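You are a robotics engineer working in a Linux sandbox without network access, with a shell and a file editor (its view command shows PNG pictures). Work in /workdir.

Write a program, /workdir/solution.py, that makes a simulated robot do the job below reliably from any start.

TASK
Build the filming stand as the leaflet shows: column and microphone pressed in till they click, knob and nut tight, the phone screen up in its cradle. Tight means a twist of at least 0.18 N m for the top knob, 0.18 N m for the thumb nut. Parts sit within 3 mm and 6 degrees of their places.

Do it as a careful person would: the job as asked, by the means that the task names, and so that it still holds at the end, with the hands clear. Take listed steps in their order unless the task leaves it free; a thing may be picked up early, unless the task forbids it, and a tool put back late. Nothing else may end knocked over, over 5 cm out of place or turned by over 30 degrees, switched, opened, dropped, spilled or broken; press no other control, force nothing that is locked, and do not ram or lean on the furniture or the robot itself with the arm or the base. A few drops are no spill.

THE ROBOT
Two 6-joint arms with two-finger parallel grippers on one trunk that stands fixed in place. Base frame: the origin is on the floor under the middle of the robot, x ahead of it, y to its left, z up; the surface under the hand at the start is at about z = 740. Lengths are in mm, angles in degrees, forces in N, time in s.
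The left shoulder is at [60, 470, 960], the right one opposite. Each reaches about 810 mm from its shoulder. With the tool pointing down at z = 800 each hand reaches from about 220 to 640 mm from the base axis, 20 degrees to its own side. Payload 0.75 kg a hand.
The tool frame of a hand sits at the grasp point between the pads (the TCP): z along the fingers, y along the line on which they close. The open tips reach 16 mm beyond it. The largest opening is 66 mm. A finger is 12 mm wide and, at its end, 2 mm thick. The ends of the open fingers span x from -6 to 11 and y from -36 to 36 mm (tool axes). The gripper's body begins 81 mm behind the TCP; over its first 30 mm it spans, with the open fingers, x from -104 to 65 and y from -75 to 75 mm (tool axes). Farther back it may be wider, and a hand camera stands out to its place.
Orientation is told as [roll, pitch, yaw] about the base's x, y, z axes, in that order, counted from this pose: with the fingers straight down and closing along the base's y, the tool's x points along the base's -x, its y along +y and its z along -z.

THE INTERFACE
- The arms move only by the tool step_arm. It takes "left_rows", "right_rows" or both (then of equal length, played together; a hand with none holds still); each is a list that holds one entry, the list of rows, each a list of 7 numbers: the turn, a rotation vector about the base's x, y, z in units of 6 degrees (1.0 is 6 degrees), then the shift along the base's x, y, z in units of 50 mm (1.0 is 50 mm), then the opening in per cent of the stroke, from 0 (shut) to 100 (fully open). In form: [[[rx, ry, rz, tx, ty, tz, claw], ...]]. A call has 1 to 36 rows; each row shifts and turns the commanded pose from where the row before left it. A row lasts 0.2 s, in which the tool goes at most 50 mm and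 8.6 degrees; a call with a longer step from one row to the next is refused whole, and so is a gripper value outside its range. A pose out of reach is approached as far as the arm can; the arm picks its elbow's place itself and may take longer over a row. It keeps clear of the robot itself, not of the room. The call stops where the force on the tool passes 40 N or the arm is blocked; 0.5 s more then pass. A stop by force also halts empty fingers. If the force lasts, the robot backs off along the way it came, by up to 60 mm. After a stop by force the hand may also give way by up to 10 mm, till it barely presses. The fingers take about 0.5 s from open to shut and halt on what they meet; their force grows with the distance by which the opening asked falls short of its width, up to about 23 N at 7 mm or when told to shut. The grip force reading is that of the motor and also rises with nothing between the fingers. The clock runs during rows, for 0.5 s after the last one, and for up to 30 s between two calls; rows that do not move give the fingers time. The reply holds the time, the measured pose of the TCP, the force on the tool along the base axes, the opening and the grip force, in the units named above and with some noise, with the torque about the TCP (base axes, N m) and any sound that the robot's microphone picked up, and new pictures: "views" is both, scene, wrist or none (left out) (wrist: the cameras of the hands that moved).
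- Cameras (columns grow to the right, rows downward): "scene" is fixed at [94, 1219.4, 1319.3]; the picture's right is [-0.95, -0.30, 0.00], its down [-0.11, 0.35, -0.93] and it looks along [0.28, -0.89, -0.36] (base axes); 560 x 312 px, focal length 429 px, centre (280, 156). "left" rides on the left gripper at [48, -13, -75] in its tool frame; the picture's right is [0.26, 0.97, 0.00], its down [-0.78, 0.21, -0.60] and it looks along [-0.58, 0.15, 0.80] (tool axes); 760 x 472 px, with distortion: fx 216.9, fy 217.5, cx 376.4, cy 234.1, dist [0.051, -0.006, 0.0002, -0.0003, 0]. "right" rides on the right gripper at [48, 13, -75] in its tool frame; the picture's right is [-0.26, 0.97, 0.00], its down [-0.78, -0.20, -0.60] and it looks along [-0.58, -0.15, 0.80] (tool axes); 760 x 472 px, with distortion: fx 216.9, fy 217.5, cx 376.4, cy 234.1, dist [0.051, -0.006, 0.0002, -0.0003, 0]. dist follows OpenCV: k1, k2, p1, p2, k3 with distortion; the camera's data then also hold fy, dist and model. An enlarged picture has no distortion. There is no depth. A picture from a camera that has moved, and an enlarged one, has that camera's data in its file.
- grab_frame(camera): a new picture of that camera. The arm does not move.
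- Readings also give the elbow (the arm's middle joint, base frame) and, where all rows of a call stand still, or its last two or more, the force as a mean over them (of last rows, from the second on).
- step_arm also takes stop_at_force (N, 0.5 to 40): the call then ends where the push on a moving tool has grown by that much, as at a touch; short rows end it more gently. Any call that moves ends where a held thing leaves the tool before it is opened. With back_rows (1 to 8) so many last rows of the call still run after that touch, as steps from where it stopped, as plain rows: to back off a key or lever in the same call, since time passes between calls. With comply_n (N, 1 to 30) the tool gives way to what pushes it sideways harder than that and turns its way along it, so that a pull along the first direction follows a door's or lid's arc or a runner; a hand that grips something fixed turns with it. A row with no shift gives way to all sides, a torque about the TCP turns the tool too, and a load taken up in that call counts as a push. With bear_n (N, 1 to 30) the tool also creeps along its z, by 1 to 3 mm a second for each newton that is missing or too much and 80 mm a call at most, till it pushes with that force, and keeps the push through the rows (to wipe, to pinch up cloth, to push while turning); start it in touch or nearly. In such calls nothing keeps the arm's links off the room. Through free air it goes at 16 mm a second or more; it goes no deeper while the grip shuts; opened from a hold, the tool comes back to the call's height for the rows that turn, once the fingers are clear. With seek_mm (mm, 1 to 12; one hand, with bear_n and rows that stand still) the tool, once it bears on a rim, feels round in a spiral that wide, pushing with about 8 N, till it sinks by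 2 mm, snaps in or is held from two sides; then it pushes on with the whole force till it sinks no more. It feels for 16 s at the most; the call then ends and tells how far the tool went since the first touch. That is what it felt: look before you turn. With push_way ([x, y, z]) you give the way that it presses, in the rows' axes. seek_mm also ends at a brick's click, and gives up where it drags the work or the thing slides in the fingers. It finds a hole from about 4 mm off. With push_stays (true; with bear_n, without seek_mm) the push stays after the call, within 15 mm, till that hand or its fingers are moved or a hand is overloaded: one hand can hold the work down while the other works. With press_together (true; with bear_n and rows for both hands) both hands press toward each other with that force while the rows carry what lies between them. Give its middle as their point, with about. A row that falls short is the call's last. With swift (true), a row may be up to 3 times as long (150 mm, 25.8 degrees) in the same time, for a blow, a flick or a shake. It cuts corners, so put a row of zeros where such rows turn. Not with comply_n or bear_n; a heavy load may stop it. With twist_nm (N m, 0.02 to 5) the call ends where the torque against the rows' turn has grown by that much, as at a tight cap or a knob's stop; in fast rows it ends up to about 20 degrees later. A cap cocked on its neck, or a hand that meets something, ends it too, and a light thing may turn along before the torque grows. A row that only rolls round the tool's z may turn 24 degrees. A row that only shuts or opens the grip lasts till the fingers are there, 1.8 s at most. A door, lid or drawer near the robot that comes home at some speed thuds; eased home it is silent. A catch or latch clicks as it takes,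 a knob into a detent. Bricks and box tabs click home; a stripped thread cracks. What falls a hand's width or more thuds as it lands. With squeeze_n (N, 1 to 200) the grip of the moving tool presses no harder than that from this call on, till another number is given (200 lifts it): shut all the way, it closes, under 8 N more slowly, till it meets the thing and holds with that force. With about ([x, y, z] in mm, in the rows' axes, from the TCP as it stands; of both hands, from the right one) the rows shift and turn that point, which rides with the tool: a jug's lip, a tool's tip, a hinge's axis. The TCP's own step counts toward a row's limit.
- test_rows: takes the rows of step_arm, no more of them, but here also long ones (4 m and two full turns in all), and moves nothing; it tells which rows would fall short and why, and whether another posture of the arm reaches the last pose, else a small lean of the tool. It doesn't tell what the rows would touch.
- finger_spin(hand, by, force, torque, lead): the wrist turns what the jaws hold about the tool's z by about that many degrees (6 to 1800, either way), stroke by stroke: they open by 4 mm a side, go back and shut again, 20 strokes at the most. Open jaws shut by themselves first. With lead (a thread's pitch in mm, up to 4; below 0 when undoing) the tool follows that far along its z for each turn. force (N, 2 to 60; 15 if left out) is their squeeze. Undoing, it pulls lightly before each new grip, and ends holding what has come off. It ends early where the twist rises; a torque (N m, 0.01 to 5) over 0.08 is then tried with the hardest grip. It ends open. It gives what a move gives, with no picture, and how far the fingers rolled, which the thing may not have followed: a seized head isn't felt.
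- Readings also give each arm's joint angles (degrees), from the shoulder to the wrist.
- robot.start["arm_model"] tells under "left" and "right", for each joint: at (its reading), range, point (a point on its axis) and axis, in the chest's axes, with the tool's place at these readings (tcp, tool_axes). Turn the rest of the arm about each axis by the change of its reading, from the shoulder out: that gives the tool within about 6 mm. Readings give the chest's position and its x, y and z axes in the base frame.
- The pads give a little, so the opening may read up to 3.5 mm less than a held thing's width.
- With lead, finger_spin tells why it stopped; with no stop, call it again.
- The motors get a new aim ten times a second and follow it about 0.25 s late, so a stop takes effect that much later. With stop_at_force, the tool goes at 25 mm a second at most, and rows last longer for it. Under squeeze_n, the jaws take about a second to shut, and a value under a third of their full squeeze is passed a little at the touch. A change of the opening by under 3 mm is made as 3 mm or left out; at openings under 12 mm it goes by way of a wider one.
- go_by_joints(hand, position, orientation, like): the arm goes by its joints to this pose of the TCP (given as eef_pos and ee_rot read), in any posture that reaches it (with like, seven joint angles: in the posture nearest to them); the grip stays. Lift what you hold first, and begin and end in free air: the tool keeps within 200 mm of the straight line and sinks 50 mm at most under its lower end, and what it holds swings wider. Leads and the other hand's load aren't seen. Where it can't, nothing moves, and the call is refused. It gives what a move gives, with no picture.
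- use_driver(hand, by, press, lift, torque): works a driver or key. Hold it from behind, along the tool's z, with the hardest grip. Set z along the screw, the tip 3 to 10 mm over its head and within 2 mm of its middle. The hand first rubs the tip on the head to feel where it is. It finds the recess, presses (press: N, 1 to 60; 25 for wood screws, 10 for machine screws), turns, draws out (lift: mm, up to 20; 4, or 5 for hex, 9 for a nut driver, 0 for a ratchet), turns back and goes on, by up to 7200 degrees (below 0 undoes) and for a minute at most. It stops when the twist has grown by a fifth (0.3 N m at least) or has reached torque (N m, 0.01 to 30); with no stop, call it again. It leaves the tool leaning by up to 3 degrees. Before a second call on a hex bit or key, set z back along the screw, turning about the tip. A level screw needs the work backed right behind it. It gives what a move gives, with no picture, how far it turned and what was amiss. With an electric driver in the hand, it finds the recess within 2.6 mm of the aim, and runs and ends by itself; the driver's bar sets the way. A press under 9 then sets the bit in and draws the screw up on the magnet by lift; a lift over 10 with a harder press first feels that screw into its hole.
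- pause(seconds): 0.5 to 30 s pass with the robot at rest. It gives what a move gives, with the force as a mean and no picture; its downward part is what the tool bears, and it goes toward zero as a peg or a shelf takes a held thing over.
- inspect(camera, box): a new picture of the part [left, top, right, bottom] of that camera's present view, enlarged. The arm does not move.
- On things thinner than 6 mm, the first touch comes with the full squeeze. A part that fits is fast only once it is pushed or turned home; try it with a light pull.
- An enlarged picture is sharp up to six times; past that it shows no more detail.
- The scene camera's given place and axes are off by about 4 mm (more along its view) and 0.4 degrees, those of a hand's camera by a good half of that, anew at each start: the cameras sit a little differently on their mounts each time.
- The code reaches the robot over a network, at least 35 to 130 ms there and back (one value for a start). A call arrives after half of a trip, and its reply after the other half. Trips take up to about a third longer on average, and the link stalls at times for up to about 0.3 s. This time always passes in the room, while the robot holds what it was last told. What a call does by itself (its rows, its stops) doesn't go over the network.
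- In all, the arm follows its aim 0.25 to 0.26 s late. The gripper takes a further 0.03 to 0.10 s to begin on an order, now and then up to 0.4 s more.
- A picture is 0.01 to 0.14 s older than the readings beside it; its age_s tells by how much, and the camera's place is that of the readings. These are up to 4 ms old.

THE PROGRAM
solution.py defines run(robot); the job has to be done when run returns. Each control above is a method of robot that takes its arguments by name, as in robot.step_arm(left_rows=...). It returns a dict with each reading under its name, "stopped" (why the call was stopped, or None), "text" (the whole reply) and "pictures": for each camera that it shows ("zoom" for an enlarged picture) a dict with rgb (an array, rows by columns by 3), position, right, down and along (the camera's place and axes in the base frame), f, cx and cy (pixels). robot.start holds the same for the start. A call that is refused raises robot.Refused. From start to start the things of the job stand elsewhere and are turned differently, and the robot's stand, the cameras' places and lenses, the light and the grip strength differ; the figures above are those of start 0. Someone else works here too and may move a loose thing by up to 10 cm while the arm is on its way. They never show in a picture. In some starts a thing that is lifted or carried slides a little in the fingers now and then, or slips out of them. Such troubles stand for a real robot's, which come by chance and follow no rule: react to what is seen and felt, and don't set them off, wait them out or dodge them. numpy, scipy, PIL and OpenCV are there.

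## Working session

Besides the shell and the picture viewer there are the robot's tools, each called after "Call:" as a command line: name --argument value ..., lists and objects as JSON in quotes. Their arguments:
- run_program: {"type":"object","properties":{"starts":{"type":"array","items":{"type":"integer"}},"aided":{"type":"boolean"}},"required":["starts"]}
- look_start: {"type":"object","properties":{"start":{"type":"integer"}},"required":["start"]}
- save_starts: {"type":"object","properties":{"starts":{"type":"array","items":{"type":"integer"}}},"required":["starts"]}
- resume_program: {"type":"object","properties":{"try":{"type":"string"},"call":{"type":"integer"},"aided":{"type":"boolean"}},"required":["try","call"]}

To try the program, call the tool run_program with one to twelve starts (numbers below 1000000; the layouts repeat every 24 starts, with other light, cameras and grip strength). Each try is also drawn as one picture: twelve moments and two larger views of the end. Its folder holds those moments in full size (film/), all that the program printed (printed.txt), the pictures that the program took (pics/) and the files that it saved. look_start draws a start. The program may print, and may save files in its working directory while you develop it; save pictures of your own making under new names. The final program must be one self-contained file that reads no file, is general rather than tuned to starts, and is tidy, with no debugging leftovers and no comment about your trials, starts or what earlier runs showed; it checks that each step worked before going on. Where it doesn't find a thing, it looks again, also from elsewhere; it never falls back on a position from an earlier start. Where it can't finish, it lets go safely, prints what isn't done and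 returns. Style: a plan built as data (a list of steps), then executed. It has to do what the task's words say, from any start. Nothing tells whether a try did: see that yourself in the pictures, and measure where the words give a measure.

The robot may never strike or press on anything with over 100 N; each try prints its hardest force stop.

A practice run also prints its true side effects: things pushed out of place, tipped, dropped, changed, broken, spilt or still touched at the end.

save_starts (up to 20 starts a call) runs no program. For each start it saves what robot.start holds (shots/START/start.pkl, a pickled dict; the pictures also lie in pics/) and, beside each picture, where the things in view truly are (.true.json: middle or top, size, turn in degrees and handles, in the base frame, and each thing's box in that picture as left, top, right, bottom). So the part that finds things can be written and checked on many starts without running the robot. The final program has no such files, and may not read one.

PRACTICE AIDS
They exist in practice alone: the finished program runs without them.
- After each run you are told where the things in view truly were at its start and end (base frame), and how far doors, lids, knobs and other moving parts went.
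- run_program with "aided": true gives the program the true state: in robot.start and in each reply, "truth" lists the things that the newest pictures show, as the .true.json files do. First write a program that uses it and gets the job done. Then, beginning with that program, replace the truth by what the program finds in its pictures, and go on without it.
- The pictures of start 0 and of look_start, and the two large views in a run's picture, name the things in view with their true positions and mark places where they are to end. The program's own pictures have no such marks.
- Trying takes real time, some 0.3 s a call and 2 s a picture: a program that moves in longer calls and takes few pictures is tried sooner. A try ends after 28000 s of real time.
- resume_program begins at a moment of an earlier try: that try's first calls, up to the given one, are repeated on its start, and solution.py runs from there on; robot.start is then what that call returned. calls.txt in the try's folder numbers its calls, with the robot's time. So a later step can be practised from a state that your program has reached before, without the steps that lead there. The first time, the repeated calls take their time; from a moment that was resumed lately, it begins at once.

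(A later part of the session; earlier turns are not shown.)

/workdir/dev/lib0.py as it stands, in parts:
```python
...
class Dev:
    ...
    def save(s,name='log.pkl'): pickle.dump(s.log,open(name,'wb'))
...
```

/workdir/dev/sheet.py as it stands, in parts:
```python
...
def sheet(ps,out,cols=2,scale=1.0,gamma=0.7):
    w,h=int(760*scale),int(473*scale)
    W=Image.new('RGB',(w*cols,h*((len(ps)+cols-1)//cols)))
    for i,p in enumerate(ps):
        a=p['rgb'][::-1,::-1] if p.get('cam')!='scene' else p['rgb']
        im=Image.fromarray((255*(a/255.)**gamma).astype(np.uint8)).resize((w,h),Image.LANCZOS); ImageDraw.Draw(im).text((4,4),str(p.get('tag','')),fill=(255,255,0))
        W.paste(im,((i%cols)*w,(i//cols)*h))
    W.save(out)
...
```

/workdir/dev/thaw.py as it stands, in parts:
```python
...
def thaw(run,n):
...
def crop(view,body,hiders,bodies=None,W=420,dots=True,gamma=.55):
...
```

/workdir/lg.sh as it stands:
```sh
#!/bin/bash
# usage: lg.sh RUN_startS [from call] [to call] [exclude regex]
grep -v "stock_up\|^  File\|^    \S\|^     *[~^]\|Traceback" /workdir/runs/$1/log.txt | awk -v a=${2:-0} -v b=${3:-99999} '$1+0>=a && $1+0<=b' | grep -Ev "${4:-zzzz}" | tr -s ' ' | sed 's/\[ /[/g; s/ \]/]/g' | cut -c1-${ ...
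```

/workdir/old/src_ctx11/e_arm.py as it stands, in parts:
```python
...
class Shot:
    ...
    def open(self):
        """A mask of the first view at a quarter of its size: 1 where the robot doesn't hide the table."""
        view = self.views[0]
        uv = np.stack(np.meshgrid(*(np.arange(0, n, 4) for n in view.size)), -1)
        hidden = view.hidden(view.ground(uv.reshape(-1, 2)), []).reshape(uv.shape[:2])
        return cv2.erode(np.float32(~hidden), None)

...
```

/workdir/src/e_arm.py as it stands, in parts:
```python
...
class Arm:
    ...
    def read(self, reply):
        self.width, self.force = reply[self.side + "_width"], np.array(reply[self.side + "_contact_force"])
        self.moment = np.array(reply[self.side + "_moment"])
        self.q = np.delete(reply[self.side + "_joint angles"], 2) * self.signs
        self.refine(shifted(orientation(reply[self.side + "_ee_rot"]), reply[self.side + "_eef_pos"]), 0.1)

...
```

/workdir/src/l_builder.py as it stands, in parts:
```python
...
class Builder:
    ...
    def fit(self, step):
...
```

```bash
cd /workdir && cat src/c_vision.py; cat dev/thaw.py; cat dev/x31.py; cat dv.sh final.sh; du -sh runs; df -h /workdir | tail -1
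```

```text
# ---------------------------------------------------------------------------
# Vision: shapes are fitted to the edges in one or more pictures
# ---------------------------------------------------------------------------
LOGARITHMS = np.log(np.arange(256, dtype=np.float32) + 25)


class Body:
    """A rigid thing with a pose T in its parent's frame (the base frame if it has none)."""

    def __init__(self, name, shape, T=None, parent=None):
        self.name, self.shape, self.parent = name, shape, parent
        self.T, self.doubt = np.eye(4) if T is None else T, None

    @property
    def world(self):
        return self.T if self.parent is None else self.parent.world @ self.T

    @property
    def place(self):
        return self.world[:3, 3]

    def chain(self):
        return [self] + (self.parent.chain() if self.parent else [])

    def attach(self, parent):
        self.T = self.world if parent is None else inv(parent.world) @ self.world
        self.parent = parent


def hidden_from(eye, points, bodies):
    result = np.zeros(len(points), bool)
    for body in bodies:
        if body.shape.corners and not result.all():
            back = inv(body.world)
            result[~result] = body.shape.hides(apply(back, points[~result]), apply(back, eye), body.shape.halo)
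    return result


class View:
    """A picture, taken by a camera body whose axes are right, down and along."""

    def __init__(self, picture, camera):
        self.camera, self.rgb = camera, np.ascontiguousarray(picture["rgb"], np.uint8)
        self.f = np.array([picture["f"], picture.get("fy", picture["f"])], float)
        self.centre = np.array([picture["cx"], picture["cy"]], float)
        self.k = np.array(picture.get("dist", np.zeros(5)), float)
        self.size = np.array(self.rgb.shape[1::-1])
        self.blinders, self.paints = [], None

    @lru_cache(maxsize=12)
    def level(self, blur):
        return cv2.GaussianBlur(cv2.LUT(self.rgb, LOGARITHMS), (0, 0), 0.7 * blur)

    def pixels(self, local):
        """Pixels of points in the camera's frame; those far outside the field go off the picture."""
        flat = local[..., :2] / np.maximum(local[..., 2:], 1e-3)
        r2 = np.minimum((flat ** 2).sum(-1, keepdims=True), 5.0)
        return flat * (1 + self.k[0] * r2 + self.k[1] * r2 ** 2) * self.f + self.centre

    def project(self, points):
        return self.pixels(apply(inv(self.camera.world), points))

    def rays(self, uv):
        flat = cv2.undistortPoints((uv - self.centre) / self.f, np.eye(3), self.k)[:, 0]
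        return np.hstack([flat, np.ones((len(flat), 1))]) @ self.camera.world[:3, :3].T

    def ground(self, uv):
        """Where the pixels' rays meet the level of the mat."""
        rays, eye = self.rays(uv), self.camera.place
        return eye - rays * (eye[2] / np.minimum(rays[:, 2:], -0.02))

    def inside(self, uv, margin=2.0):
        return ((uv > margin) & (uv < self.size - 1 - margin)).all(-1)

    def sample(self, image, uv):
        uv = uv.astype(np.float32)
        return cv2.remap(image, uv[..., 0], uv[..., 1], cv2.INTER_LINEAR, borderMode=cv2.BORDER_REPLICATE)

    def hidden(self, points, bodies):
        return hidden_from(self.camera.place, points, bodies + self.blinders)

    def edges(self, body, hiders, spacing=4.0):
        """The body's edge points that should show: own-frame points, tangents, kinds."""
        T = body.world
        points, tangents, kinds = body.shape.outline(apply(inv(T), self.camera.place))
        to_camera = inv(self.camera.world) @ T
        local = apply(to_camera, points)
        uv = self.pixels(local)
        pace = np.linalg.norm(self.pixels(local + 0.1 * tangents @ to_camera[:3, :3].T) - uv, axis=1) * 10
        keep = np.flatnonzero(self.inside(uv, 4) & (local[:, 2] > 15) & (pace * local[:, 2] > 0.2 * self.f[0]))
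        travelled = np.floor(np.cumsum(pace[keep] * body.shape.spacing) / spacing)
        keep = keep[np.diff(travelled, prepend=-1) > 0]
        keep = keep[~self.hidden(apply(T, points[keep]), [body] + [b for b in hiders if b is not body])]
        return points[keep], tangents[keep], kinds[keep]

    def normals(self, body, points, tangents):
        to_camera = inv(self.camera.world) @ body.world
        local = apply(to_camera, points)
        uv = self.pixels(local)
        way = unit(self.pixels(local + 0.1 * tangents @ to_camera[:3, :3].T) - uv)
        return uv, np.stack([-way[:, 1], way[:, 0]], 1), local[:, 2]

    def response(self, uv, normal, kind, stride, reach):
        """How much of an edge (or a bright line) lies at each of 2 * reach + 1 strides along the normals."""
        offsets = np.arange(-reach - 2, reach + 3)[None, :, None] * stride
        along = np.stack([normal[:, 1], -normal[:, 0]], 1)[:, None] * min(stride, 2.0)
        track = uv[:, None] + offsets * normal[:, None]
        image = self.level(2 ** int(max(0, np.round(np.log2(stride)))))
        profile = sum(self.sample(image, track + k * along) for k in (-2, -1, 0, 1, 2)) / 5
        if kind == LINE:
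            grey = profile.mean(2)
            return 3 * np.maximum(np.minimum(grey[:, 2:-2] - grey[:, :-4], grey[:, 2:-2] - grey[:, 4:]), 0), profile
        change = profile[:, 3:-1] - profile[:, 1:-3]
        grey = change.mean(2, keepdims=True)
        return np.sqrt(grey[..., 0] ** 2 + 3 * ((change - grey) ** 2).mean(2)), profile


class Trace:
    """Where a view shows edges near those of a body as it is now believed to lie."""
    REACH, PEAKS = 9, 4

    def __init__(self, view, body, edges, kind, radius):
        self.view, self.body = view, body
        self.points, self.tangents = edges
        uv, self.normal, depth = view.normals(body, *edges)
        self.scale = view.f[0] / depth
        scale = np.median(self.scale)
        self.radius = radius * scale
        self.stride = max(0.8, self.radius / self.REACH, (0.45 if kind == LINE else 0.12) * scale)
        response, _ = view.response(uv, self.normal, kind, self.stride, self.REACH)
        left, mid, right = response[:, :-2], response[:, 1:-1], response[:, 2:]
        strength = np.where((mid > left) & (mid >= right), mid, 0)
        best = np.argsort(-strength, axis=1)[:, :self.PEAKS]
        exact = best + 1 - self.REACH + np.take_along_axis(
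            0.5 * (left - right) / np.minimum(left - 2 * mid + right, -1e-9), best, 1).clip(-0.5, 0.5)
        self.strength = np.take_along_axis(strength, best, 1)
        self.trust = self.strength ** 2 / (self.strength ** 2 + 0.04 ** 2)
        self.marks = (uv * self.normal).sum(1)[:, None] + exact * self.stride
        self.grain = np.hypot(0.4 * self.stride, 0.15 * self.scale)

    def misses(self):
        world = apply(self.body.world, self.points)
        uv = self.view.project(world)
        return world, uv, self.marks - (uv * self.normal).sum(1)[:, None]

    def matched(self):
        """For each point, whether a clear edge lies on it."""
        close = np.abs(self.misses()[2]) < 2 * self.grain[:, None]
        return (close & (self.strength > 0.03)).any(1)

    def equations(self, width, nodes):
        world, uv, miss = self.misses()
        sigma = np.maximum(width * self.radius, self.grain)[:, None]
        likely = self.trust * (0.05 + np.minimum(self.strength, 0.3)) * np.exp(-0.5 * (miss / sigma) ** 2)
        share = likely / (likely.sum(1, keepdims=True) + 0.015)
        weight = share.sum(1)
        mean = (share * miss).sum(1) / (weight + 1e-9)
        slope = np.stack([((self.view.project(world + 0.01 * axis) - uv) * self.normal).sum(1) * 100
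                          for axis in (X, Y, Z)], 1)
        J = np.zeros((len(world), 6 * len(nodes)))
        for sign, chain in ((1, self.body.chain()), (-1, self.view.camera.chain())):
            for i, node in enumerate(nodes):
                if node in chain:
                    axes = node.parent.world[:3, :3] if node.parent else np.eye(3)
                    J[:, 6 * i:6 * i + 3] += sign * slope @ axes
                    J[:, 6 * i + 3:6 * i + 6] += sign * np.radians(np.cross(world - node.place, slope)) @ axes
        return J, mean, weight / (6 * self.grain * sigma[:, 0])


def traces_of(views, bodies, hiders, radius):
    traces = []
    for view in views:
        for body in bodies:
            points, tangents, kinds = view.edges(body, hiders)
            for kind in (STEP, LINE):
                chosen = kinds == kind
                if chosen.sum() >= 3:
                    traces.append(Trace(view, body, (points[chosen], tangents[chosen]), kind, radius))
    return traces


def fit(views, bodies, free, hiders, radii=(4, 2, 1), priors=None):
    """Moves the free bodies ({body: six standard deviations}) till the bodies' edges lie on the pictures' edges.

    radii: how far from where they are believed to be (mm) edges are sought, round by round.
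    Returns for each body the share and the number of its points that found an edge; a free body's doubt becomes
    the covariance of its pose."""
    nodes = list(free)
    means = [(priors or {}).get(node, node.T).copy() for node in nodes]
    stiffness = 1 / np.concatenate([np.asarray(free[node], float) for node in nodes] or [[]]) ** 2
    traces = []
    for radius in radii:
        traces = traces_of(views, bodies, hiders, radius)
        for width in (0.5, 0.4, 0.3, 0.2, 0.15, 0.1) if nodes else ():
            H = np.diag(stiffness)
            g = stiffness * np.concatenate([gap(node.T, mean) for node, mean in zip(nodes, means)])
            for trace in traces:
                J, miss, weight = trace.equations(width, nodes)
                H += J.T @ (J * weight[:, None])
                g += J.T @ (miss * weight)
            spread = np.linalg.inv(H)
            for i, (node, step) in enumerate(zip(nodes, (spread @ g).reshape(-1, 6))):
                node.T, node.doubt = nudged(node.T, step), spread[6 * i:6 * i + 6, 6 * i:6 * i + 6]
    found = {body: np.concatenate([t.matched() for t in traces if t.body is body] or [[]]) for body in bodies}
    return {body: (float(hits.mean()) if len(hits) else 0.0, int(hits.sum())) for body, hits in found.items()}
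exec(open('/workdir/dev/c2.py').read())
def thaw(run,n):
    d=pickle.load(open(f'/workdir/runs/{run}/fits/{n:03d}.pkl','rb')); N=d['nodes']; B={}
    def shape(name,my):
        if my is None: return None
        if name=='finger': return finger_shape(1 if my>0 else -1)
        if name=='hand': return palm_shape(1 if my>0 else -1)
        if name=='upper arm': return UPPER_ARM_SHAPE
        if name=='forearm': return FOREARM_SHAPE
        if name=='unseen': return UNSEEN_SHAPE
        return SHAPES[name]
    def get(i):
        if i is None: return None
        if i not in B:
            name,T,p,my=N[i]; B[i]=Body(name,shape(name,my),T.copy(),get(p))
        return B[i]
    views=[]
    for png,f,c,k,cam,bl in d['views']:
        v=View(dict(rgb=cv2.imdecode(png,1),f=f[0],fy=f[1],cx=c[0],cy=c[1],dist=k),get(cam)); v.blinders=[get(b) for b in bl]; views.append(v)
    return dict(views=views,bodies=[get(b) for b in d['bodies']],free={get(b):s for b,s in d['free'].items()},hiders=[get(b) for b in d['hiders']],radii=d['radii'],priors={get(b):T for b,T in d['priors'].items()})
def crop(view,body,hiders,bodies=None,W=420,dots=True,gamma=.55):
    uv=view.project(apply(body.world,body.shape.hull)); m=(uv.min(0)+uv.max(0))/2; h=np.ptp(uv,axis=0).max()*.68
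    S=W/(2*h); M=np.array([[S,0,W/2-S*m[0]],[0,S,W/2-S*m[1]]])
    im=cv2.warpAffine((255*(view.rgb/255.)**gamma).astype(np.uint8),M,(W,W),flags=cv2.INTER_CUBIC)
    if dots:
      for t in traces_of([view],bodies or [body],hiders,1):
        for q,ok in zip(t.misses()[1],t.matched()):
            q=M@[*q,1]; cv2.circle(im,(int(q[0]*16),int(q[1]*16)),18,(0,255,0) if ok else (255,0,0),-1,cv2.LINE_AA,4)
    return np.ascontiguousarray(im[::-1,::-1]) if view.camera.world[2,1]>0 else im
exec(open('/workdir/dev/thaw.py').read())
ims=[]
for n in (129,147):
    d=thaw('036_start312',n); ph=[b for b in d['bodies'] if b.name=='phone'][0]; cr=[b for b in d['bodies'] if b.name=='cradle'][0]
    r=fit(d['views'],d['bodies'],d['free'],d['hiders'],d['radii'],d['priors'])
    print(n,gap(pose((0,0,7.4)),inv(cr.world)@ph.world).round(2),r[ph],r[cr])
    ims.append(np.hstack([crop(v,ph,d['hiders'],[ph,cr],W=760)[150:610] for v in d['views']]))
Image.fromarray(np.vstack(ims)).save('/workdir/dev/sheet.png')
#!/bin/bash
# usage: dv.sh LIMIT [RUN K] [skip list]
cd /workdir; if [ -n "$2" ] && [ "$2" != - ]; then R="('$2',$3)"; else R=None; fi
echo "LIMIT=$1; RESUME=$R; SKIP=[$4]" > dev/cfg.py; ./build.sh dev/hook.py dev/cfg.py dev/lim.py $5
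#!/bin/bash
# builds the clean solution.py: the sources without their logging lines
cd /workdir; ./build.sh >/dev/null; sed -i -E '/^ *note\(/d' solution.py; python3 -m py_compile solution.py && wc -l solution.py; grep -n "note(\|desc(\|open(" solution.py
14G	runs
/dev/vda        252G   16G   66G  20% /
```

```bash
cd /workdir && W=200 ./lg.sh 037_start348 | grep -n -i "nut\|TROUBLE" | tail -80; cat dev/hook.py | head -120; cat dev/sh.py
```

```text
34: 99 199 TROUBLE no hand can bring the microphone to its place
515: 811 1476 choose ===== nut [-51. -387. -2.] r43^ az-19 c16 | r45^ az9 c8 [0. 0. 10.] True
516: 813 1482 fit093 look_at x1 nut 0.95/155 | nut[0.4 -1.2 1.1 -0.8 -0.5 0.]
519: 820 1491 fit094 look_at_load x1 nut 0.96/123 | nut[0. -0.3 0.3 0.1 1.2 0.1]
521: 821 1494 TROUBLE the right arm was stopped (stopped in row 9 (right hand): the held thing left the tool; the commanded pose is now the measured one)
524: 857 1563 choose ===== nut [83. -297. -4.] r48u az-15 c24 | r45u az50 c0 [0. -0. 13.] True
525: 859 1577 fit096 look_at x7 LOST nut 0.07/15 | 
526: 859 1577 TROUBLE the nut is not where it was
529: 894 1639 choose ===== nut [77. -220. -5.] r31u az161 c44 | r35u az40 c1 [0. 0. 13.] True
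530: 897 1658 fit098 look_at x1 nut 0.86/160 | nut[-2. 0.3 0.1 -0.6 4.3 0.5]
533: 904 1668 fit099 look_at_load x33 nut 0.76/99 | nut[-0.5 0.2 -2.9 -0.2 -4.5 0.1]
534: 904 1668 TROUBLE the right arm can't reach that far
535: 904 1668 TROUBLE the right arm can't reach that far
536: 907 1670 fit100 look_at_load x33 nut 0.77/101 | 
539: 942 1736 fit102 look_at_load x33 nut 0.74/97 | nut[0.4 -0.1 2.3 0.6 -0.3 -0.4]
540: 942 1736 choose ===== nut [-95. -503. 328.] r6u az46 c0 | r30u az111 c0 [1. 1. 12.] False
541: 944 1754 fit103 look_at_load x33 nut 0.72/94 | nut[-0.4 -0.1 0.6 0. -0.6 -0.]
543: 951 1764 fit104 look_at x1 nut 0.87/160 | nut[0.8 -0.2 -3.4 0.3 0. -0.5]
544: 951 1764 choose ===== nut [91. -480. -9.] r50u az109 c5 | r50u az70 c0 [0. 0. 13.] True
545: 953 1766 fit105 look_at x1 nut 0.81/160 | 
547: 959 1774 fit106 look_at_load x33 nut 0.69/104 | nut[-0.6 -0.1 -0.1 0.1 -2.5 -0.1]
548: 961 1781 fit107 look_at_load x33 nut 0.66/98 | nut[-0.4 0.1 -1.6 0.6 -3.7 -0.6]
549: 964 1788 fit108 study nut 0.53/107 boom 0.89/193 washer 0.92/45 knob 0.79/211 weight 0.79/178 weight 0.88/342 | base[0.2 1. -0. 0. 0. -0.4] hand[0.5 -1.2 -0.5 -0.3 -0.2 0.] hand[-0.8 0.3 0.5 0.1 0.1 
550: 965 1788 fit109 look_at_load x33 nut 0.67/98 | nut[0.3 -0.2 -1.3 0.1 -1.4 -0.1]
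551: 967 1788 fit110 study nut 0.50/101 boom 0.90/194 washer 0.91/43 knob 0.82/218 weight 0.83/187 weight 0.89/343 | nut[-0. 0.6 0.9 -0.8 1.5 0.8]
552: 967 1788 TROUBLE the nut doesn't show clearly over its seat
553: 971 1794 fit111 look_at_load x33 nut 0.63/93 | nut[0.2 -0.2 -1.5 0.1 -1.8 -0.1]
556:1006 1862 fit113 look_at_load x33 nut 0.70/103 | nut[0.7 -0.7 -1. 0.8 0.8 -0.8]
557:1006 1862 choose ===== nut [-98. -503. 331.] r5u az45 c0 | r44u az41 c42 [0. 3. 12.] True
558:1008 1879 fit114 look_at_load x33 nut 0.70/105 | nut[0.6 -0.1 1.5 0.3 -0.2 -0.2]
559:1011 1887 fit115 study nut 0.64/135 boom 0.80/171 knob 0.90/149 weight 0.84/202 weight 0.88/330 | hand[0.6 -1. -0.1 -0.1 0. 0.2] hand[-1.1 0.7 0.2 0.1 0. -0.1] nut[0. -0.5 2.5 -0.1 4. 0.1]
560:1012 1887 fit116 look_at_load x33 nut 0.63/98 | 
561:1014 1887 fit117 study nut 0.63/134 boom 0.79/171 knob 0.88/149 weight 0.83/202 weight 0.87/327 | 
562:1017 1891 fit118 study nut 0.61/122 boom 0.83/173 washer 0.71/5 knob 0.88/172 weight 0.81/191 weight 0.86/301 | nut[0.2 0.1 0.2 -0.5 1.1 0.6]
563:1018 1891 fit119 look_at_load x33 nut 0.69/107 | nut[0.2 0.2 -0.7 0.3 -0.8 -0.4]
564:1020 1891 fit120 study nut 0.66/131 boom 0.85/181 washer 1.00/5 knob 0.87/172 weight 0.82/195 weight 0.86/306 | 
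572:1033 1911 fit121 study boom 0.76/112 knob 0.87/158 weight 0.89/197 weight 0.81/288 nut 0.24/77 | nut[0.2 0.8 -0.7 -0.3 -0.1 0.] weight[0.4 0. -0.3 0.6 0.1 -0.]
573:1035 1911 fit122 gauge x2 nut 0.78/270 | nut[0.3 -0.7 -14.8 0.7 -0.5 2.]
574:1035 1911 GAUGE nut [0.51 0.03 -3.69 0.41 -0.65 1.99]
575:1035 1911 TROUBLE the nut is not in its seat
582:1138 2140 fit126 study column 0.76/26 long s 0.77/55 boom 0.83/243 washer 0.72/71 knob 0.65/133 weight 0.80/117 weight 0.66/127 nut 0.23/47 | base[0.4 0.7 0. -0. -0. -0.5] hand[-0.4 -0.7 -0.8 -0.1 0.1
583:1139 2140 fit127 gauge x7 nut 0.90/100 | nut[-0.7 2. -19.4 1.1 0.5 0.1]
584:1139 2140 GAUGE nut [-0.11 1.77 -6.6 1.21 0.65 0.1]
585:1139 2140 TROUBLE the nut is not in its seat
586:1139 2140 TROUBLE the nut is nowhere to be seen
587:1139 2140 TROUBLE 'fit nut' failed again and again

# ---- dev hooks
import pickle,time,traceback,os
from PIL import Image
np.set_printoptions(precision=2,suppress=True,linewidth=200)
LOG=open('log.txt','w',buffering=1); DEV=dict(calls=0,t=0,n=0,t0=time.time(),fits=[],views=[])
def note(*a):
    print('%4d %5.0f'%(DEV['calls'],DEV['t']),*['%.2f'%x if isinstance(x,(float,np.floating)) else x for x in a],file=LOG)
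class Spy:
    def __init__(s,r): s._r=r; s.start=r.start; s.Refused=r.Refused
    def __getattr__(s,n):
        def f(**k):
            DEV['calls']+=1; r=getattr(s._r,n)(**k); DEV['t']=r.get('time_s',DEV['t']); DEV['r']=r
            if n not in('inspect','grab_frame'):
                import re
                t=[l for l in re.sub(r"(left|right) joints allow a turn about the tool's z of: \[.*?\]|stops so far: \d+, the hardest at \d+ N","",r['text']).split('\n') if l.strip() and not l.startswith(('left_','right_','chest','time_s'))]
                if t: note('  >',*t)
            return r
        return f
def overlay(view,bodies,hiders,gamma=.7):
    im=(255*(view.rgb/255.)**gamma).astype(np.uint8)
    for t in traces_of([view],bodies,hiders,1):
        for q,m in zip(t.misses()[1],t.matched()): cv2.circle(im,(int(q[0]*16),int(q[1]*16)),13,(0,255,0) if m else (255,0,0),-1,cv2.LINE_AA,4)
    return im[::-1,::-1] if view.camera.world[2,1]>0 else im
def freeze(views,bodies,free,hiders,radii,priors):
    ids={}
    def enc(b):
        if b is None: return None
        if id(b) not in ids:
            ids[id(b)]=[len(ids),None]; ids[id(b)][1]=(b.name,b.T.copy(),enc(b.parent),None if b.shape is None else float(b.shape.hull[:,1].mean()) if b.shape.corners else 0)
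        return ids[id(b)][0]
    d=dict(views=[(cv2.imencode('.png',v.rgb)[1],v.f,v.centre,v.k,enc(v.camera),[enc(b) for b in v.blinders]) for v in views],bodies=[enc(b) for b in bodies],free={enc(b):s for b,s in free.items()},hiders=[enc(b) for b in hiders],radii=radii,priors={enc(b):T for b,T in (priors or {}).items()})
    d['nodes']=dict(ids.values()); return d
_fit=fit
def record(who,frozen,views,bodies,hiders,before,r):
    DEV['n']+=1; os.makedirs('fits',exist_ok=True); pickle.dump(frozen,open('fits/%03d.pkl'%DEV['n'],'wb'))
    note('fit%03d'%DEV['n'],who,' '.join('%s %.2f/%d'%(b.name[:6],*s) for b,s in r.items() if s[1] or len(r)<2),'|',' '.join('%s%s'%(b.name[:6],gap(T,b.T).round(1)) for b,T in before.items() if np.abs(gap(T,b.T)).max()>.6))
    if views:
        ims=[overlay(v,bodies,hiders) for v in views]; h=min(i.shape[0] for i in ims)
        Image.fromarray(np.hstack([i[:h] for i in ims])).save('fits/%03d.jpg'%DEV['n'],quality=85)
def fit(views,bodies,free,hiders,radii=(4,2,1),priors=None):
    import sys
    who=sys._getframe(1).f_code.co_name; DEV['tries']=DEV.get('tries',0)+1
    if who in('rate','calibrate_on_mat','match'): return _fit(views,bodies,free,hiders,radii,priors)
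    before={b:b.T for b in free}; frozen=freeze(views,bodies,free,hiders,radii,priors)
    r=_fit(views,bodies,free,hiders,radii,priors); record(who,frozen,views,bodies,hiders,before,r)
    return r
_match=Scout.match
def match(s,views,part,doubt,starts):
    import sys
    before={part:part.T}; frozen=freeze(views,[part],{part:doubt},s.room.things,(5,3,1.5,1),None); DEV['tries']=0
    found=_match(s,views,part,doubt,starts)
    record('%s x%d %s'%(sys._getframe(1).f_code.co_name,DEV['tries'],'' if found else 'LOST'),frozen,views,[part],s.room.things,before,_fit(views,[part],{},s.room.things,(1,)))
    return found
Scout.match=match
def desc(h):
    T=h.arm.frames(h.postures[0])[-1]; return '%s%.0f%s%s az%.0f c%.0f'%(h.arm.side[0],180-tilt_of(T),'u' if T[2,0]<0 else '^','d' if h.drop else '',np.degrees(np.arctan2(T[1,2],T[0,2])),h.cost)
def spy(cls,name,show):
    f=getattr(cls,name)
    def g(*a,**k):
        r=f(*a,**k); note(name,*show(r,*a,**k)); return r
    setattr(cls,name,g)
spy(Builder,'choose',lambda r,s,step,*a,**k:('=====',step.part,r[0].place.round(),desc(r[1][0]),'|',desc(r[1][1]),apply(r[1][0].grasp,PINCH).round(),r[2]))
spy(Arm,'grip',lambda r,s,o:(o,s.width))
spy(Scout,'survey',lambda r,s:[a.errors.round(1) for a in s.room.arms])
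spy(Scout,'seek',lambda r,s,shots:['stock_up',r,' '.join('%s%s'%(b.name[:5],b.place.round().astype(int)) for b in s.room.things)])
_init=Trouble.__init__
def _tinit(s,*a): _init(s,*a); note('TROUBLE',*a)
Trouble.__init__=_tinit
_run=run
def run(robot):
    try: _run(Spy(robot))
    except Exception: traceback.print_exc(file=LOG); print(traceback.format_exc()[-300:])
    note('real',time.time()-DEV['t0'],'cpu',time.process_time())

def save_state(b,name):
    B=b.room.things; ix=lambda x: None if x is None else B.index(x) if x in B else -1-[a.hand for a in b.room.arms].index(x)
    pickle.dump(dict(start=DEV['start'],calls=DEV['calls'],arms=[{k:getattr(a,k) for k in('told_root','errors','fixes','trim','aim','opening')}|dict(held=ix(a.held),lagstate=(a.lag.terms,a.lag.doubt)) for a in b.room.arms],
        things=[(x.name,x.T,ix(x.parent)) for x in B],built=[ix(x) for x in b.room.built],seats={ix(x):T for x,T in b.scout.seats.items()},foreseen=b.foreseen,clicks=sum(a.clicks for a in b.room.arms)-b.clicks),open(name,'wb'))
def load_state(robot,path):
    d=pickle.load(open(path,'rb')); now=robot.start; robot.start=DEV['start']=d['start']; b=Builder(robot); DEV['calls']=d['calls']
    B=b.room.things=[Body(n,SHAPES[n],T) for n,T,_ in d['things']]; ob=lambda i: None if i is None else B[i] if i>=0 else b.room.arms[-1-i].hand
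    for x,(_,_,p) in zip(B,d['things']): x.parent=ob(p)
    b.room.built=[B[i] for i in d['built']]; b.scout.seats={B[i]:T for i,T in d['seats'].items()}
    for a,s in zip(b.room.arms,d['arms']):
        a.__dict__.update({k:v for k,v in s.items() if k!='lag'}); a.lag.terms,a.lag.doubt=s.get('lagstate',(a.lag.terms,a.lag.doubt)); a.held=ob(s['held']); a.calibrate(); a.trim=s['trim']; a.read(now)
    b.placed=dict(zip([s for s in PLAN if s.action=='fit'],b.room.built[1:])); b.foreseen=d.get('foreseen',True); b.clicks=-d.get('clicks',0)
    if 'foreseen' not in d:
        B.append(Body('leaflet',SHAPES['leaflet'],pose((181,110,0))))
        for s,x in b.placed.items(): x.T=b.scout.seats[x]=pose(s.seat)
    b.room.locate_stand(); return b
def truth(arm,names=('top knob','stand base','thumb nut')):
    DEV['k']=DEV.get('k',0)+1
    if not DEV['start'].get('truth') or DEV['k']%3: return ''
    T=arm.robot.grab_frame(camera=arm.side).get('truth') or []
    T=T['things'] if isinstance(T,dict) else T
    return [(t['name'][:9],t['centre'],t['yaw'],t['tilt']) for t in T if t['name'] in names]
SENDS=open('sends.pkl','wb')
_send=Arm.send
def _logged_send(s,aims,*a,**k):
    import sys
    f=sys._getframe(1); names=[]
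    while f and len(names)<4: names.append(f.f_code.co_name); f=f.f_back
    rec=dict(side=s.side,aim0=s.aim.copy(),q0=s.q.copy(),aims=np.array(aims),held=s.held and s.held.name,who=names,tag=DEV.get('tag'),lag=s.lag.terms.copy())
    try: _send(s,aims,*a,**k)
    finally:
        pickle.dump(rec|dict(q=s.q.copy(),aim=s.aim.copy(),force=s.force,moment=DEV['r'][s.side+'_moment'],call=DEV['calls'],t=DEV['t']),SENDS); SENDS.flush()
Arm.send=_logged_send
_seek=Scout.seek
def seek(s,shots):
    import fcntl,gc,resource
    with open('/tmp/seek%d.lock'%(os.getpid()%2),'a') as f:
        fcntl.flock(f,fcntl.LOCK_EX); r=_seek(s,shots); View.level.cache_clear(); gc.collect()
    note('rss',resource.getrusage(0).ru_maxrss//1024); return r
Scout.seek=seek
import sys
from PIL import Image
ims=[Image.open('runs/%s/fits/%03d.jpg'%(a.split(':')[0],int(k))) for a in sys.argv[1:] for k in a.split(':')[1].split(',')]
rows=[];cur=[]
for i in ims:
    if sum(j.width for j in cur)+i.width>1600: rows.append(cur); cur=[]
    cur.append(i)
rows.append(cur)
S=Image.new('RGB',(max(sum(i.width for i in r) for r in rows),sum(max(i.height for i in r) for r in rows))); y=0
for r in rows:
    x=0
    for i in r: S.paste(i,(x,y)); x+=i.width
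    y+=max(i.height for i in r)
S.save('dev/sheet.png')
```

```bash
cd /workdir && cat > dev/x40.py <<'E'
exec(open('/workdir/dev/thaw.py').read())
ims=[]
for n in (93,94,98,99,104,106):
    d=thaw('037_start348',n); p=d['bodies'][0]
    r=fit(d['views'],d['bodies'],d['free'],d['hiders'],d['radii'],d['priors'])
    ims.append(crop(d['views'][0],p,d['hiders'],W=420,dots=False))
Image.fromarray(np.vstack([np.hstack(ims[:3]),np.hstack(ims[3:])])).save('/workdir/dev/sheet.png')
E
python3 dev/x40.py; sed -n 1,301p src/a_geom.py | sed -n 95,301p
```

```text
def tilt_of(T):
    return float(np.degrees(np.arccos(np.clip(T[2, 2], -1, 1))))


def wrap(angle, period=360.0):
    return (angle + period / 2) % period - period / 2


def aimed(azimuth, tilt):
    """The tool leaning from straight down toward an azimuth, its camera underneath."""
    return spin(2, azimuth) @ spin(1, -np.asarray(tilt, float)) @ DOWN


# ---------------------------------------------------------------------------
# Shapes: convex solids (for hiding and collision) and the edges a camera sees
# ---------------------------------------------------------------------------
STEP, LINE = 0, 1


def rect(x0, x1, y0, y1, z):
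    return [(x0, y0, z), (x1, y0, z), (x1, y1, z), (x0, y1, z)]


def square(width, z, x=0.0, y=0.0):
    return rect(x - width / 2, x + width / 2, y - width / 2, y + width / 2, z)


def circle(radius, z, x=0.0, y=0.0, n=24):
    a = np.arange(n) * 2 * np.pi / n
    return np.stack([x + radius * np.cos(a), y + radius * np.sin(a), np.full(n, float(z))], 1)


class Shape:
    def __init__(self, spacing=1.0, halo=-0.35, berth=0.0):
        """spacing: of its edge points; halo: how much more than itself it hides; berth: the room it is given."""
        self.spacing, self.halo, self.berth = spacing, halo, berth
        self.corners, self.limbs, self.bends = [], [], []
        self.points, self.tangents, self.kinds = np.zeros((0, 3)), np.zeros((0, 3)), np.zeros(0, int)

    def count(self, length):
        return max(2, int(length / self.spacing))

    def _edges(self, points, tangents, kind):
        self.points = np.vstack([self.points, points])
        self.tangents = np.vstack([self.tangents, np.broadcast_to(tangents, points.shape)])
        self.kinds = np.append(self.kinds, np.full(len(points), kind))

    def line(self, a, b, kind=STEP):
        a, b = np.array(a, float), np.array(b, float)
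        length = norm(b - a)
        margin = min(0.25, 1.2 / length)
        self._edges(a + np.linspace(margin, 1 - margin, self.count(length))[:, None] * (b - a), unit(b - a), kind)
        return self

    def loop(self, corners, kind=STEP):
        for a, b in zip(corners, list(corners[1:]) + [corners[0]]):
            self.line(a, b, kind)
        return self

    def ring(self, radius, z, x=0.0, y=0.0):
        rim = circle(1, 0, n=max(20, self.count(6.3 * radius)))
        self._edges(rim * radius + (x, y, z), np.cross(Z, rim), STEP)
        return self

    def solid(self, corners):
        self.corners.append(np.array(corners, float))
        return self

    def prism(self, bottom, top, foot=True):
        self.solid(list(bottom) + list(top)).loop(top)
        for a, b in zip(bottom, top):
            self.line(a, b)
        return self.loop(bottom) if foot else self

    def box(self, x0, x1, y0, y1, z0, z1, foot=True):
        return self.prism(rect(x0, x1, y0, y1, z0), rect(x0, x1, y0, y1, z1), foot)

    def post(self, width, z0, z1, x=0.0, y=0.0, foot=True):
        return self.prism(square(width, z0, x, y), square(width, z1, x, y), foot)

    def lathe(self, profile, rings=(), x=0.0, y=0.0):
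        """A convex turned body; profile holds (radius, z), rings the entries that are sharp edges."""
        self.solid(np.vstack([circle(r, z, x, y, 12) for r, z in profile]))
        self.limbs += [(x, y, *a, *b) for a, b in zip(profile, profile[1:]) if abs(b[1] - a[1]) > 0.3]
        normals = [(0, -1), *(np.diff(profile, axis=0)[:, ::-1] * (1, -1)), (0, 1)]
        for i, (r, z) in enumerate(profile):
            if i in rings:
                self.ring(r, z, x, y)
            elif i:
                rim = circle(1, 0, n=self.count(6.3 * r))
                self.bends.append((rim * r + (x, y, z), rim, *(rim * out + up * Z for out, up in normals[i:i + 2])))
        return self

    def rod(self, radius, z0, z1, x=0.0, y=0.0, rings=(0, 1)):
        return self.lathe([(radius, z0), (radius, z1)], rings, x, y)

    @cached_property
    def planes(self):
        """For each solid: its faces (n, d with n.x + d < 0 inside), its middle and its half size."""
        result = []
        for corners in self.corners:
            low, high = corners.min(0), corners.max(0)
            box = np.hstack([np.vstack([np.eye(3), -np.eye(3)]), np.concatenate([-high, low])[:, None]])
            faces = np.unique(np.round(np.vstack([ConvexHull(corners).equations, box]), 4) + 0.0, axis=0)
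            result.append((faces, (low + high) / 2, (high - low) / 2))
        return result

    @cached_property
    def hull(self):
        corners = np.vstack(self.corners)
        return corners[ConvexHull(corners).vertices]

    @cached_property
    def middle(self):
        return (self.hull.min(0) + self.hull.max(0)) / 2

    @cached_property
    def radius(self):
        return np.linalg.norm(self.hull - self.middle, axis=1).max()

    @cached_property
    def skin(self):
        """Points all over the surface, the corners and edges first."""
        spacing, edges, faces = np.clip(self.radius / 10, 3.5, 25), [], []
        for corners in self.corners:
            for a, b, c in corners[ConvexHull(corners).simplices]:
                n = int(2 * max(norm(a - b), norm(b - c), norm(c - a)) / spacing) + 1
                i, j = np.nonzero(np.add.outer(np.arange(n + 1), np.arange(n + 1)) <= n)
                points = (np.outer(i, a) + np.outer(j, b) + np.outer(n - i - j, c)) / n
                edges.append(points[i * j * (n - i - j) == 0])
                faces.append(points)
        points = np.vstack(self.corners + edges + faces)
        tree, covered, kept = cKDTree(points), np.zeros(len(points), bool), []
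        for i in range(len(points)):
            if not covered[i]:
                kept.append(i)
                covered[tree.query_ball_point(points[i], 0.9 * spacing)] = True
        return np.vstack([points[kept], self.hull])

    def outline(self, eye):
        """Edge points, tangents and kinds for an eye at this place in the shape's own frame."""
        points, tangents, kinds = [self.points], [self.tangents], [self.kinds]
        for rim, outward, below, above in self.bends:
            grazed = ((eye - rim) * below).sum(1) * ((eye - rim) * above).sum(1) < 0
            points.append(rim[grazed])
            tangents.append(np.cross(Z, outward[grazed]))
            kinds.append(np.full(grazed.sum(), STEP))
        for x, y, r0, z0, r1, z1 in self.limbs:
            slope = (r1 - r0) / (z1 - z0)
            cosine = (r0 + slope * (eye[2] - z0)) / (np.hypot(eye[0] - x, eye[1] - y) + 1e-9)
            if abs(cosine) >= 1:
                continue
            share = np.linspace(0.12, 0.88, self.count(1.5 * np.hypot(r1 - r0, z1 - z0)))[:, None]
            for side in (-1, 1):
                a = np.arctan2(eye[1] - y, eye[0] - x) + side * np.arccos(cosine)
                p0, p1 = (np.array([x + r * np.cos(a), y + r * np.sin(a), z]) for r, z in ((r0, z0), (r1, z1)))
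                points.append(p0 + share * (p1 - p0))
                tangents.append(np.tile(unit(p1 - p0), (len(share), 1)))
                kinds.append(np.full(len(share), STEP))
        return np.vstack(points), np.vstack(tangents), np.concatenate(kinds)

    def hides(self, points, eye, grow):
        """Which of the points (own frame) lie behind or in a solid that is grown by so much."""
        hidden = np.zeros(len(points), bool)
        ray = eye - points
        square_length = (ray ** 2).sum(1)
        for faces, middle, half in self.planes:
            along = np.clip(((middle - points) * ray).sum(1) / square_length, 0, 1)
            miss = ((points + along[:, None] * ray - middle) ** 2).sum(1)
            near = np.flatnonzero((miss < (norm(half) + max(grow, 0)) ** 2) & ~hidden)
            if len(near):
                height = points[near] @ faces[:, :3].T + faces[:, 3] - grow
                rate = ray[near] @ faces[:, :3].T + 1e-9
                cross = -height / rate
                enter = np.where(rate < 0, cross, 0).max(1)
                leave = np.where(rate > 0, cross, 1).min(1)
                hidden[near] = np.maximum(enter, 0) < np.minimum(leave, 1)
        return hidden

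    def distance(self, points, cap):
        """About how far each point (own frame) lies outside the solids, cap at the most."""
        result = np.full(points.shape[:-1], float(cap))
        for faces, middle, half in self.planes:
            offset = np.abs(points - middle) - half
            near = (offset[..., 0] < cap) & (offset[..., 1] < cap) & (offset[..., 2] < cap)
            if near.any():
                result[near] = np.minimum(result[near], (faces[:, :3] @ points[near].T + faces[:, 3:]).max(0))
        return result


def clearance(movers, obstacles, cap):
    """How near shapes come to the obstacles (cap at the most); movers holds each shape with its many poses."""
    result = np.full(len(movers[0][1]), float(cap))
    middles = np.array([apply(poses, shape.middle) for shape, poses in movers])
    sizes = np.array([shape.radius + shape.berth for shape, _ in movers])[:, None]
    for body in obstacles:
        back, other = inv(body.world), body.shape
        bounds = other.distance(apply(back, middles), 400) - sizes - other.berth
        for (shape, poses), bound in zip(movers, bounds):
            near, berth = bound < result, shape.berth + other.berth
            if near.any():
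                if shape.radius < other.radius:
                    distance = other.distance(apply(back @ poses[near], shape.skin), cap + berth)
                else:
                    distance = shape.distance(apply(inv(back @ poses[near]), other.skin), cap + berth)
                result[near] = np.minimum(result[near], distance.min(1) - berth)
    return result
```

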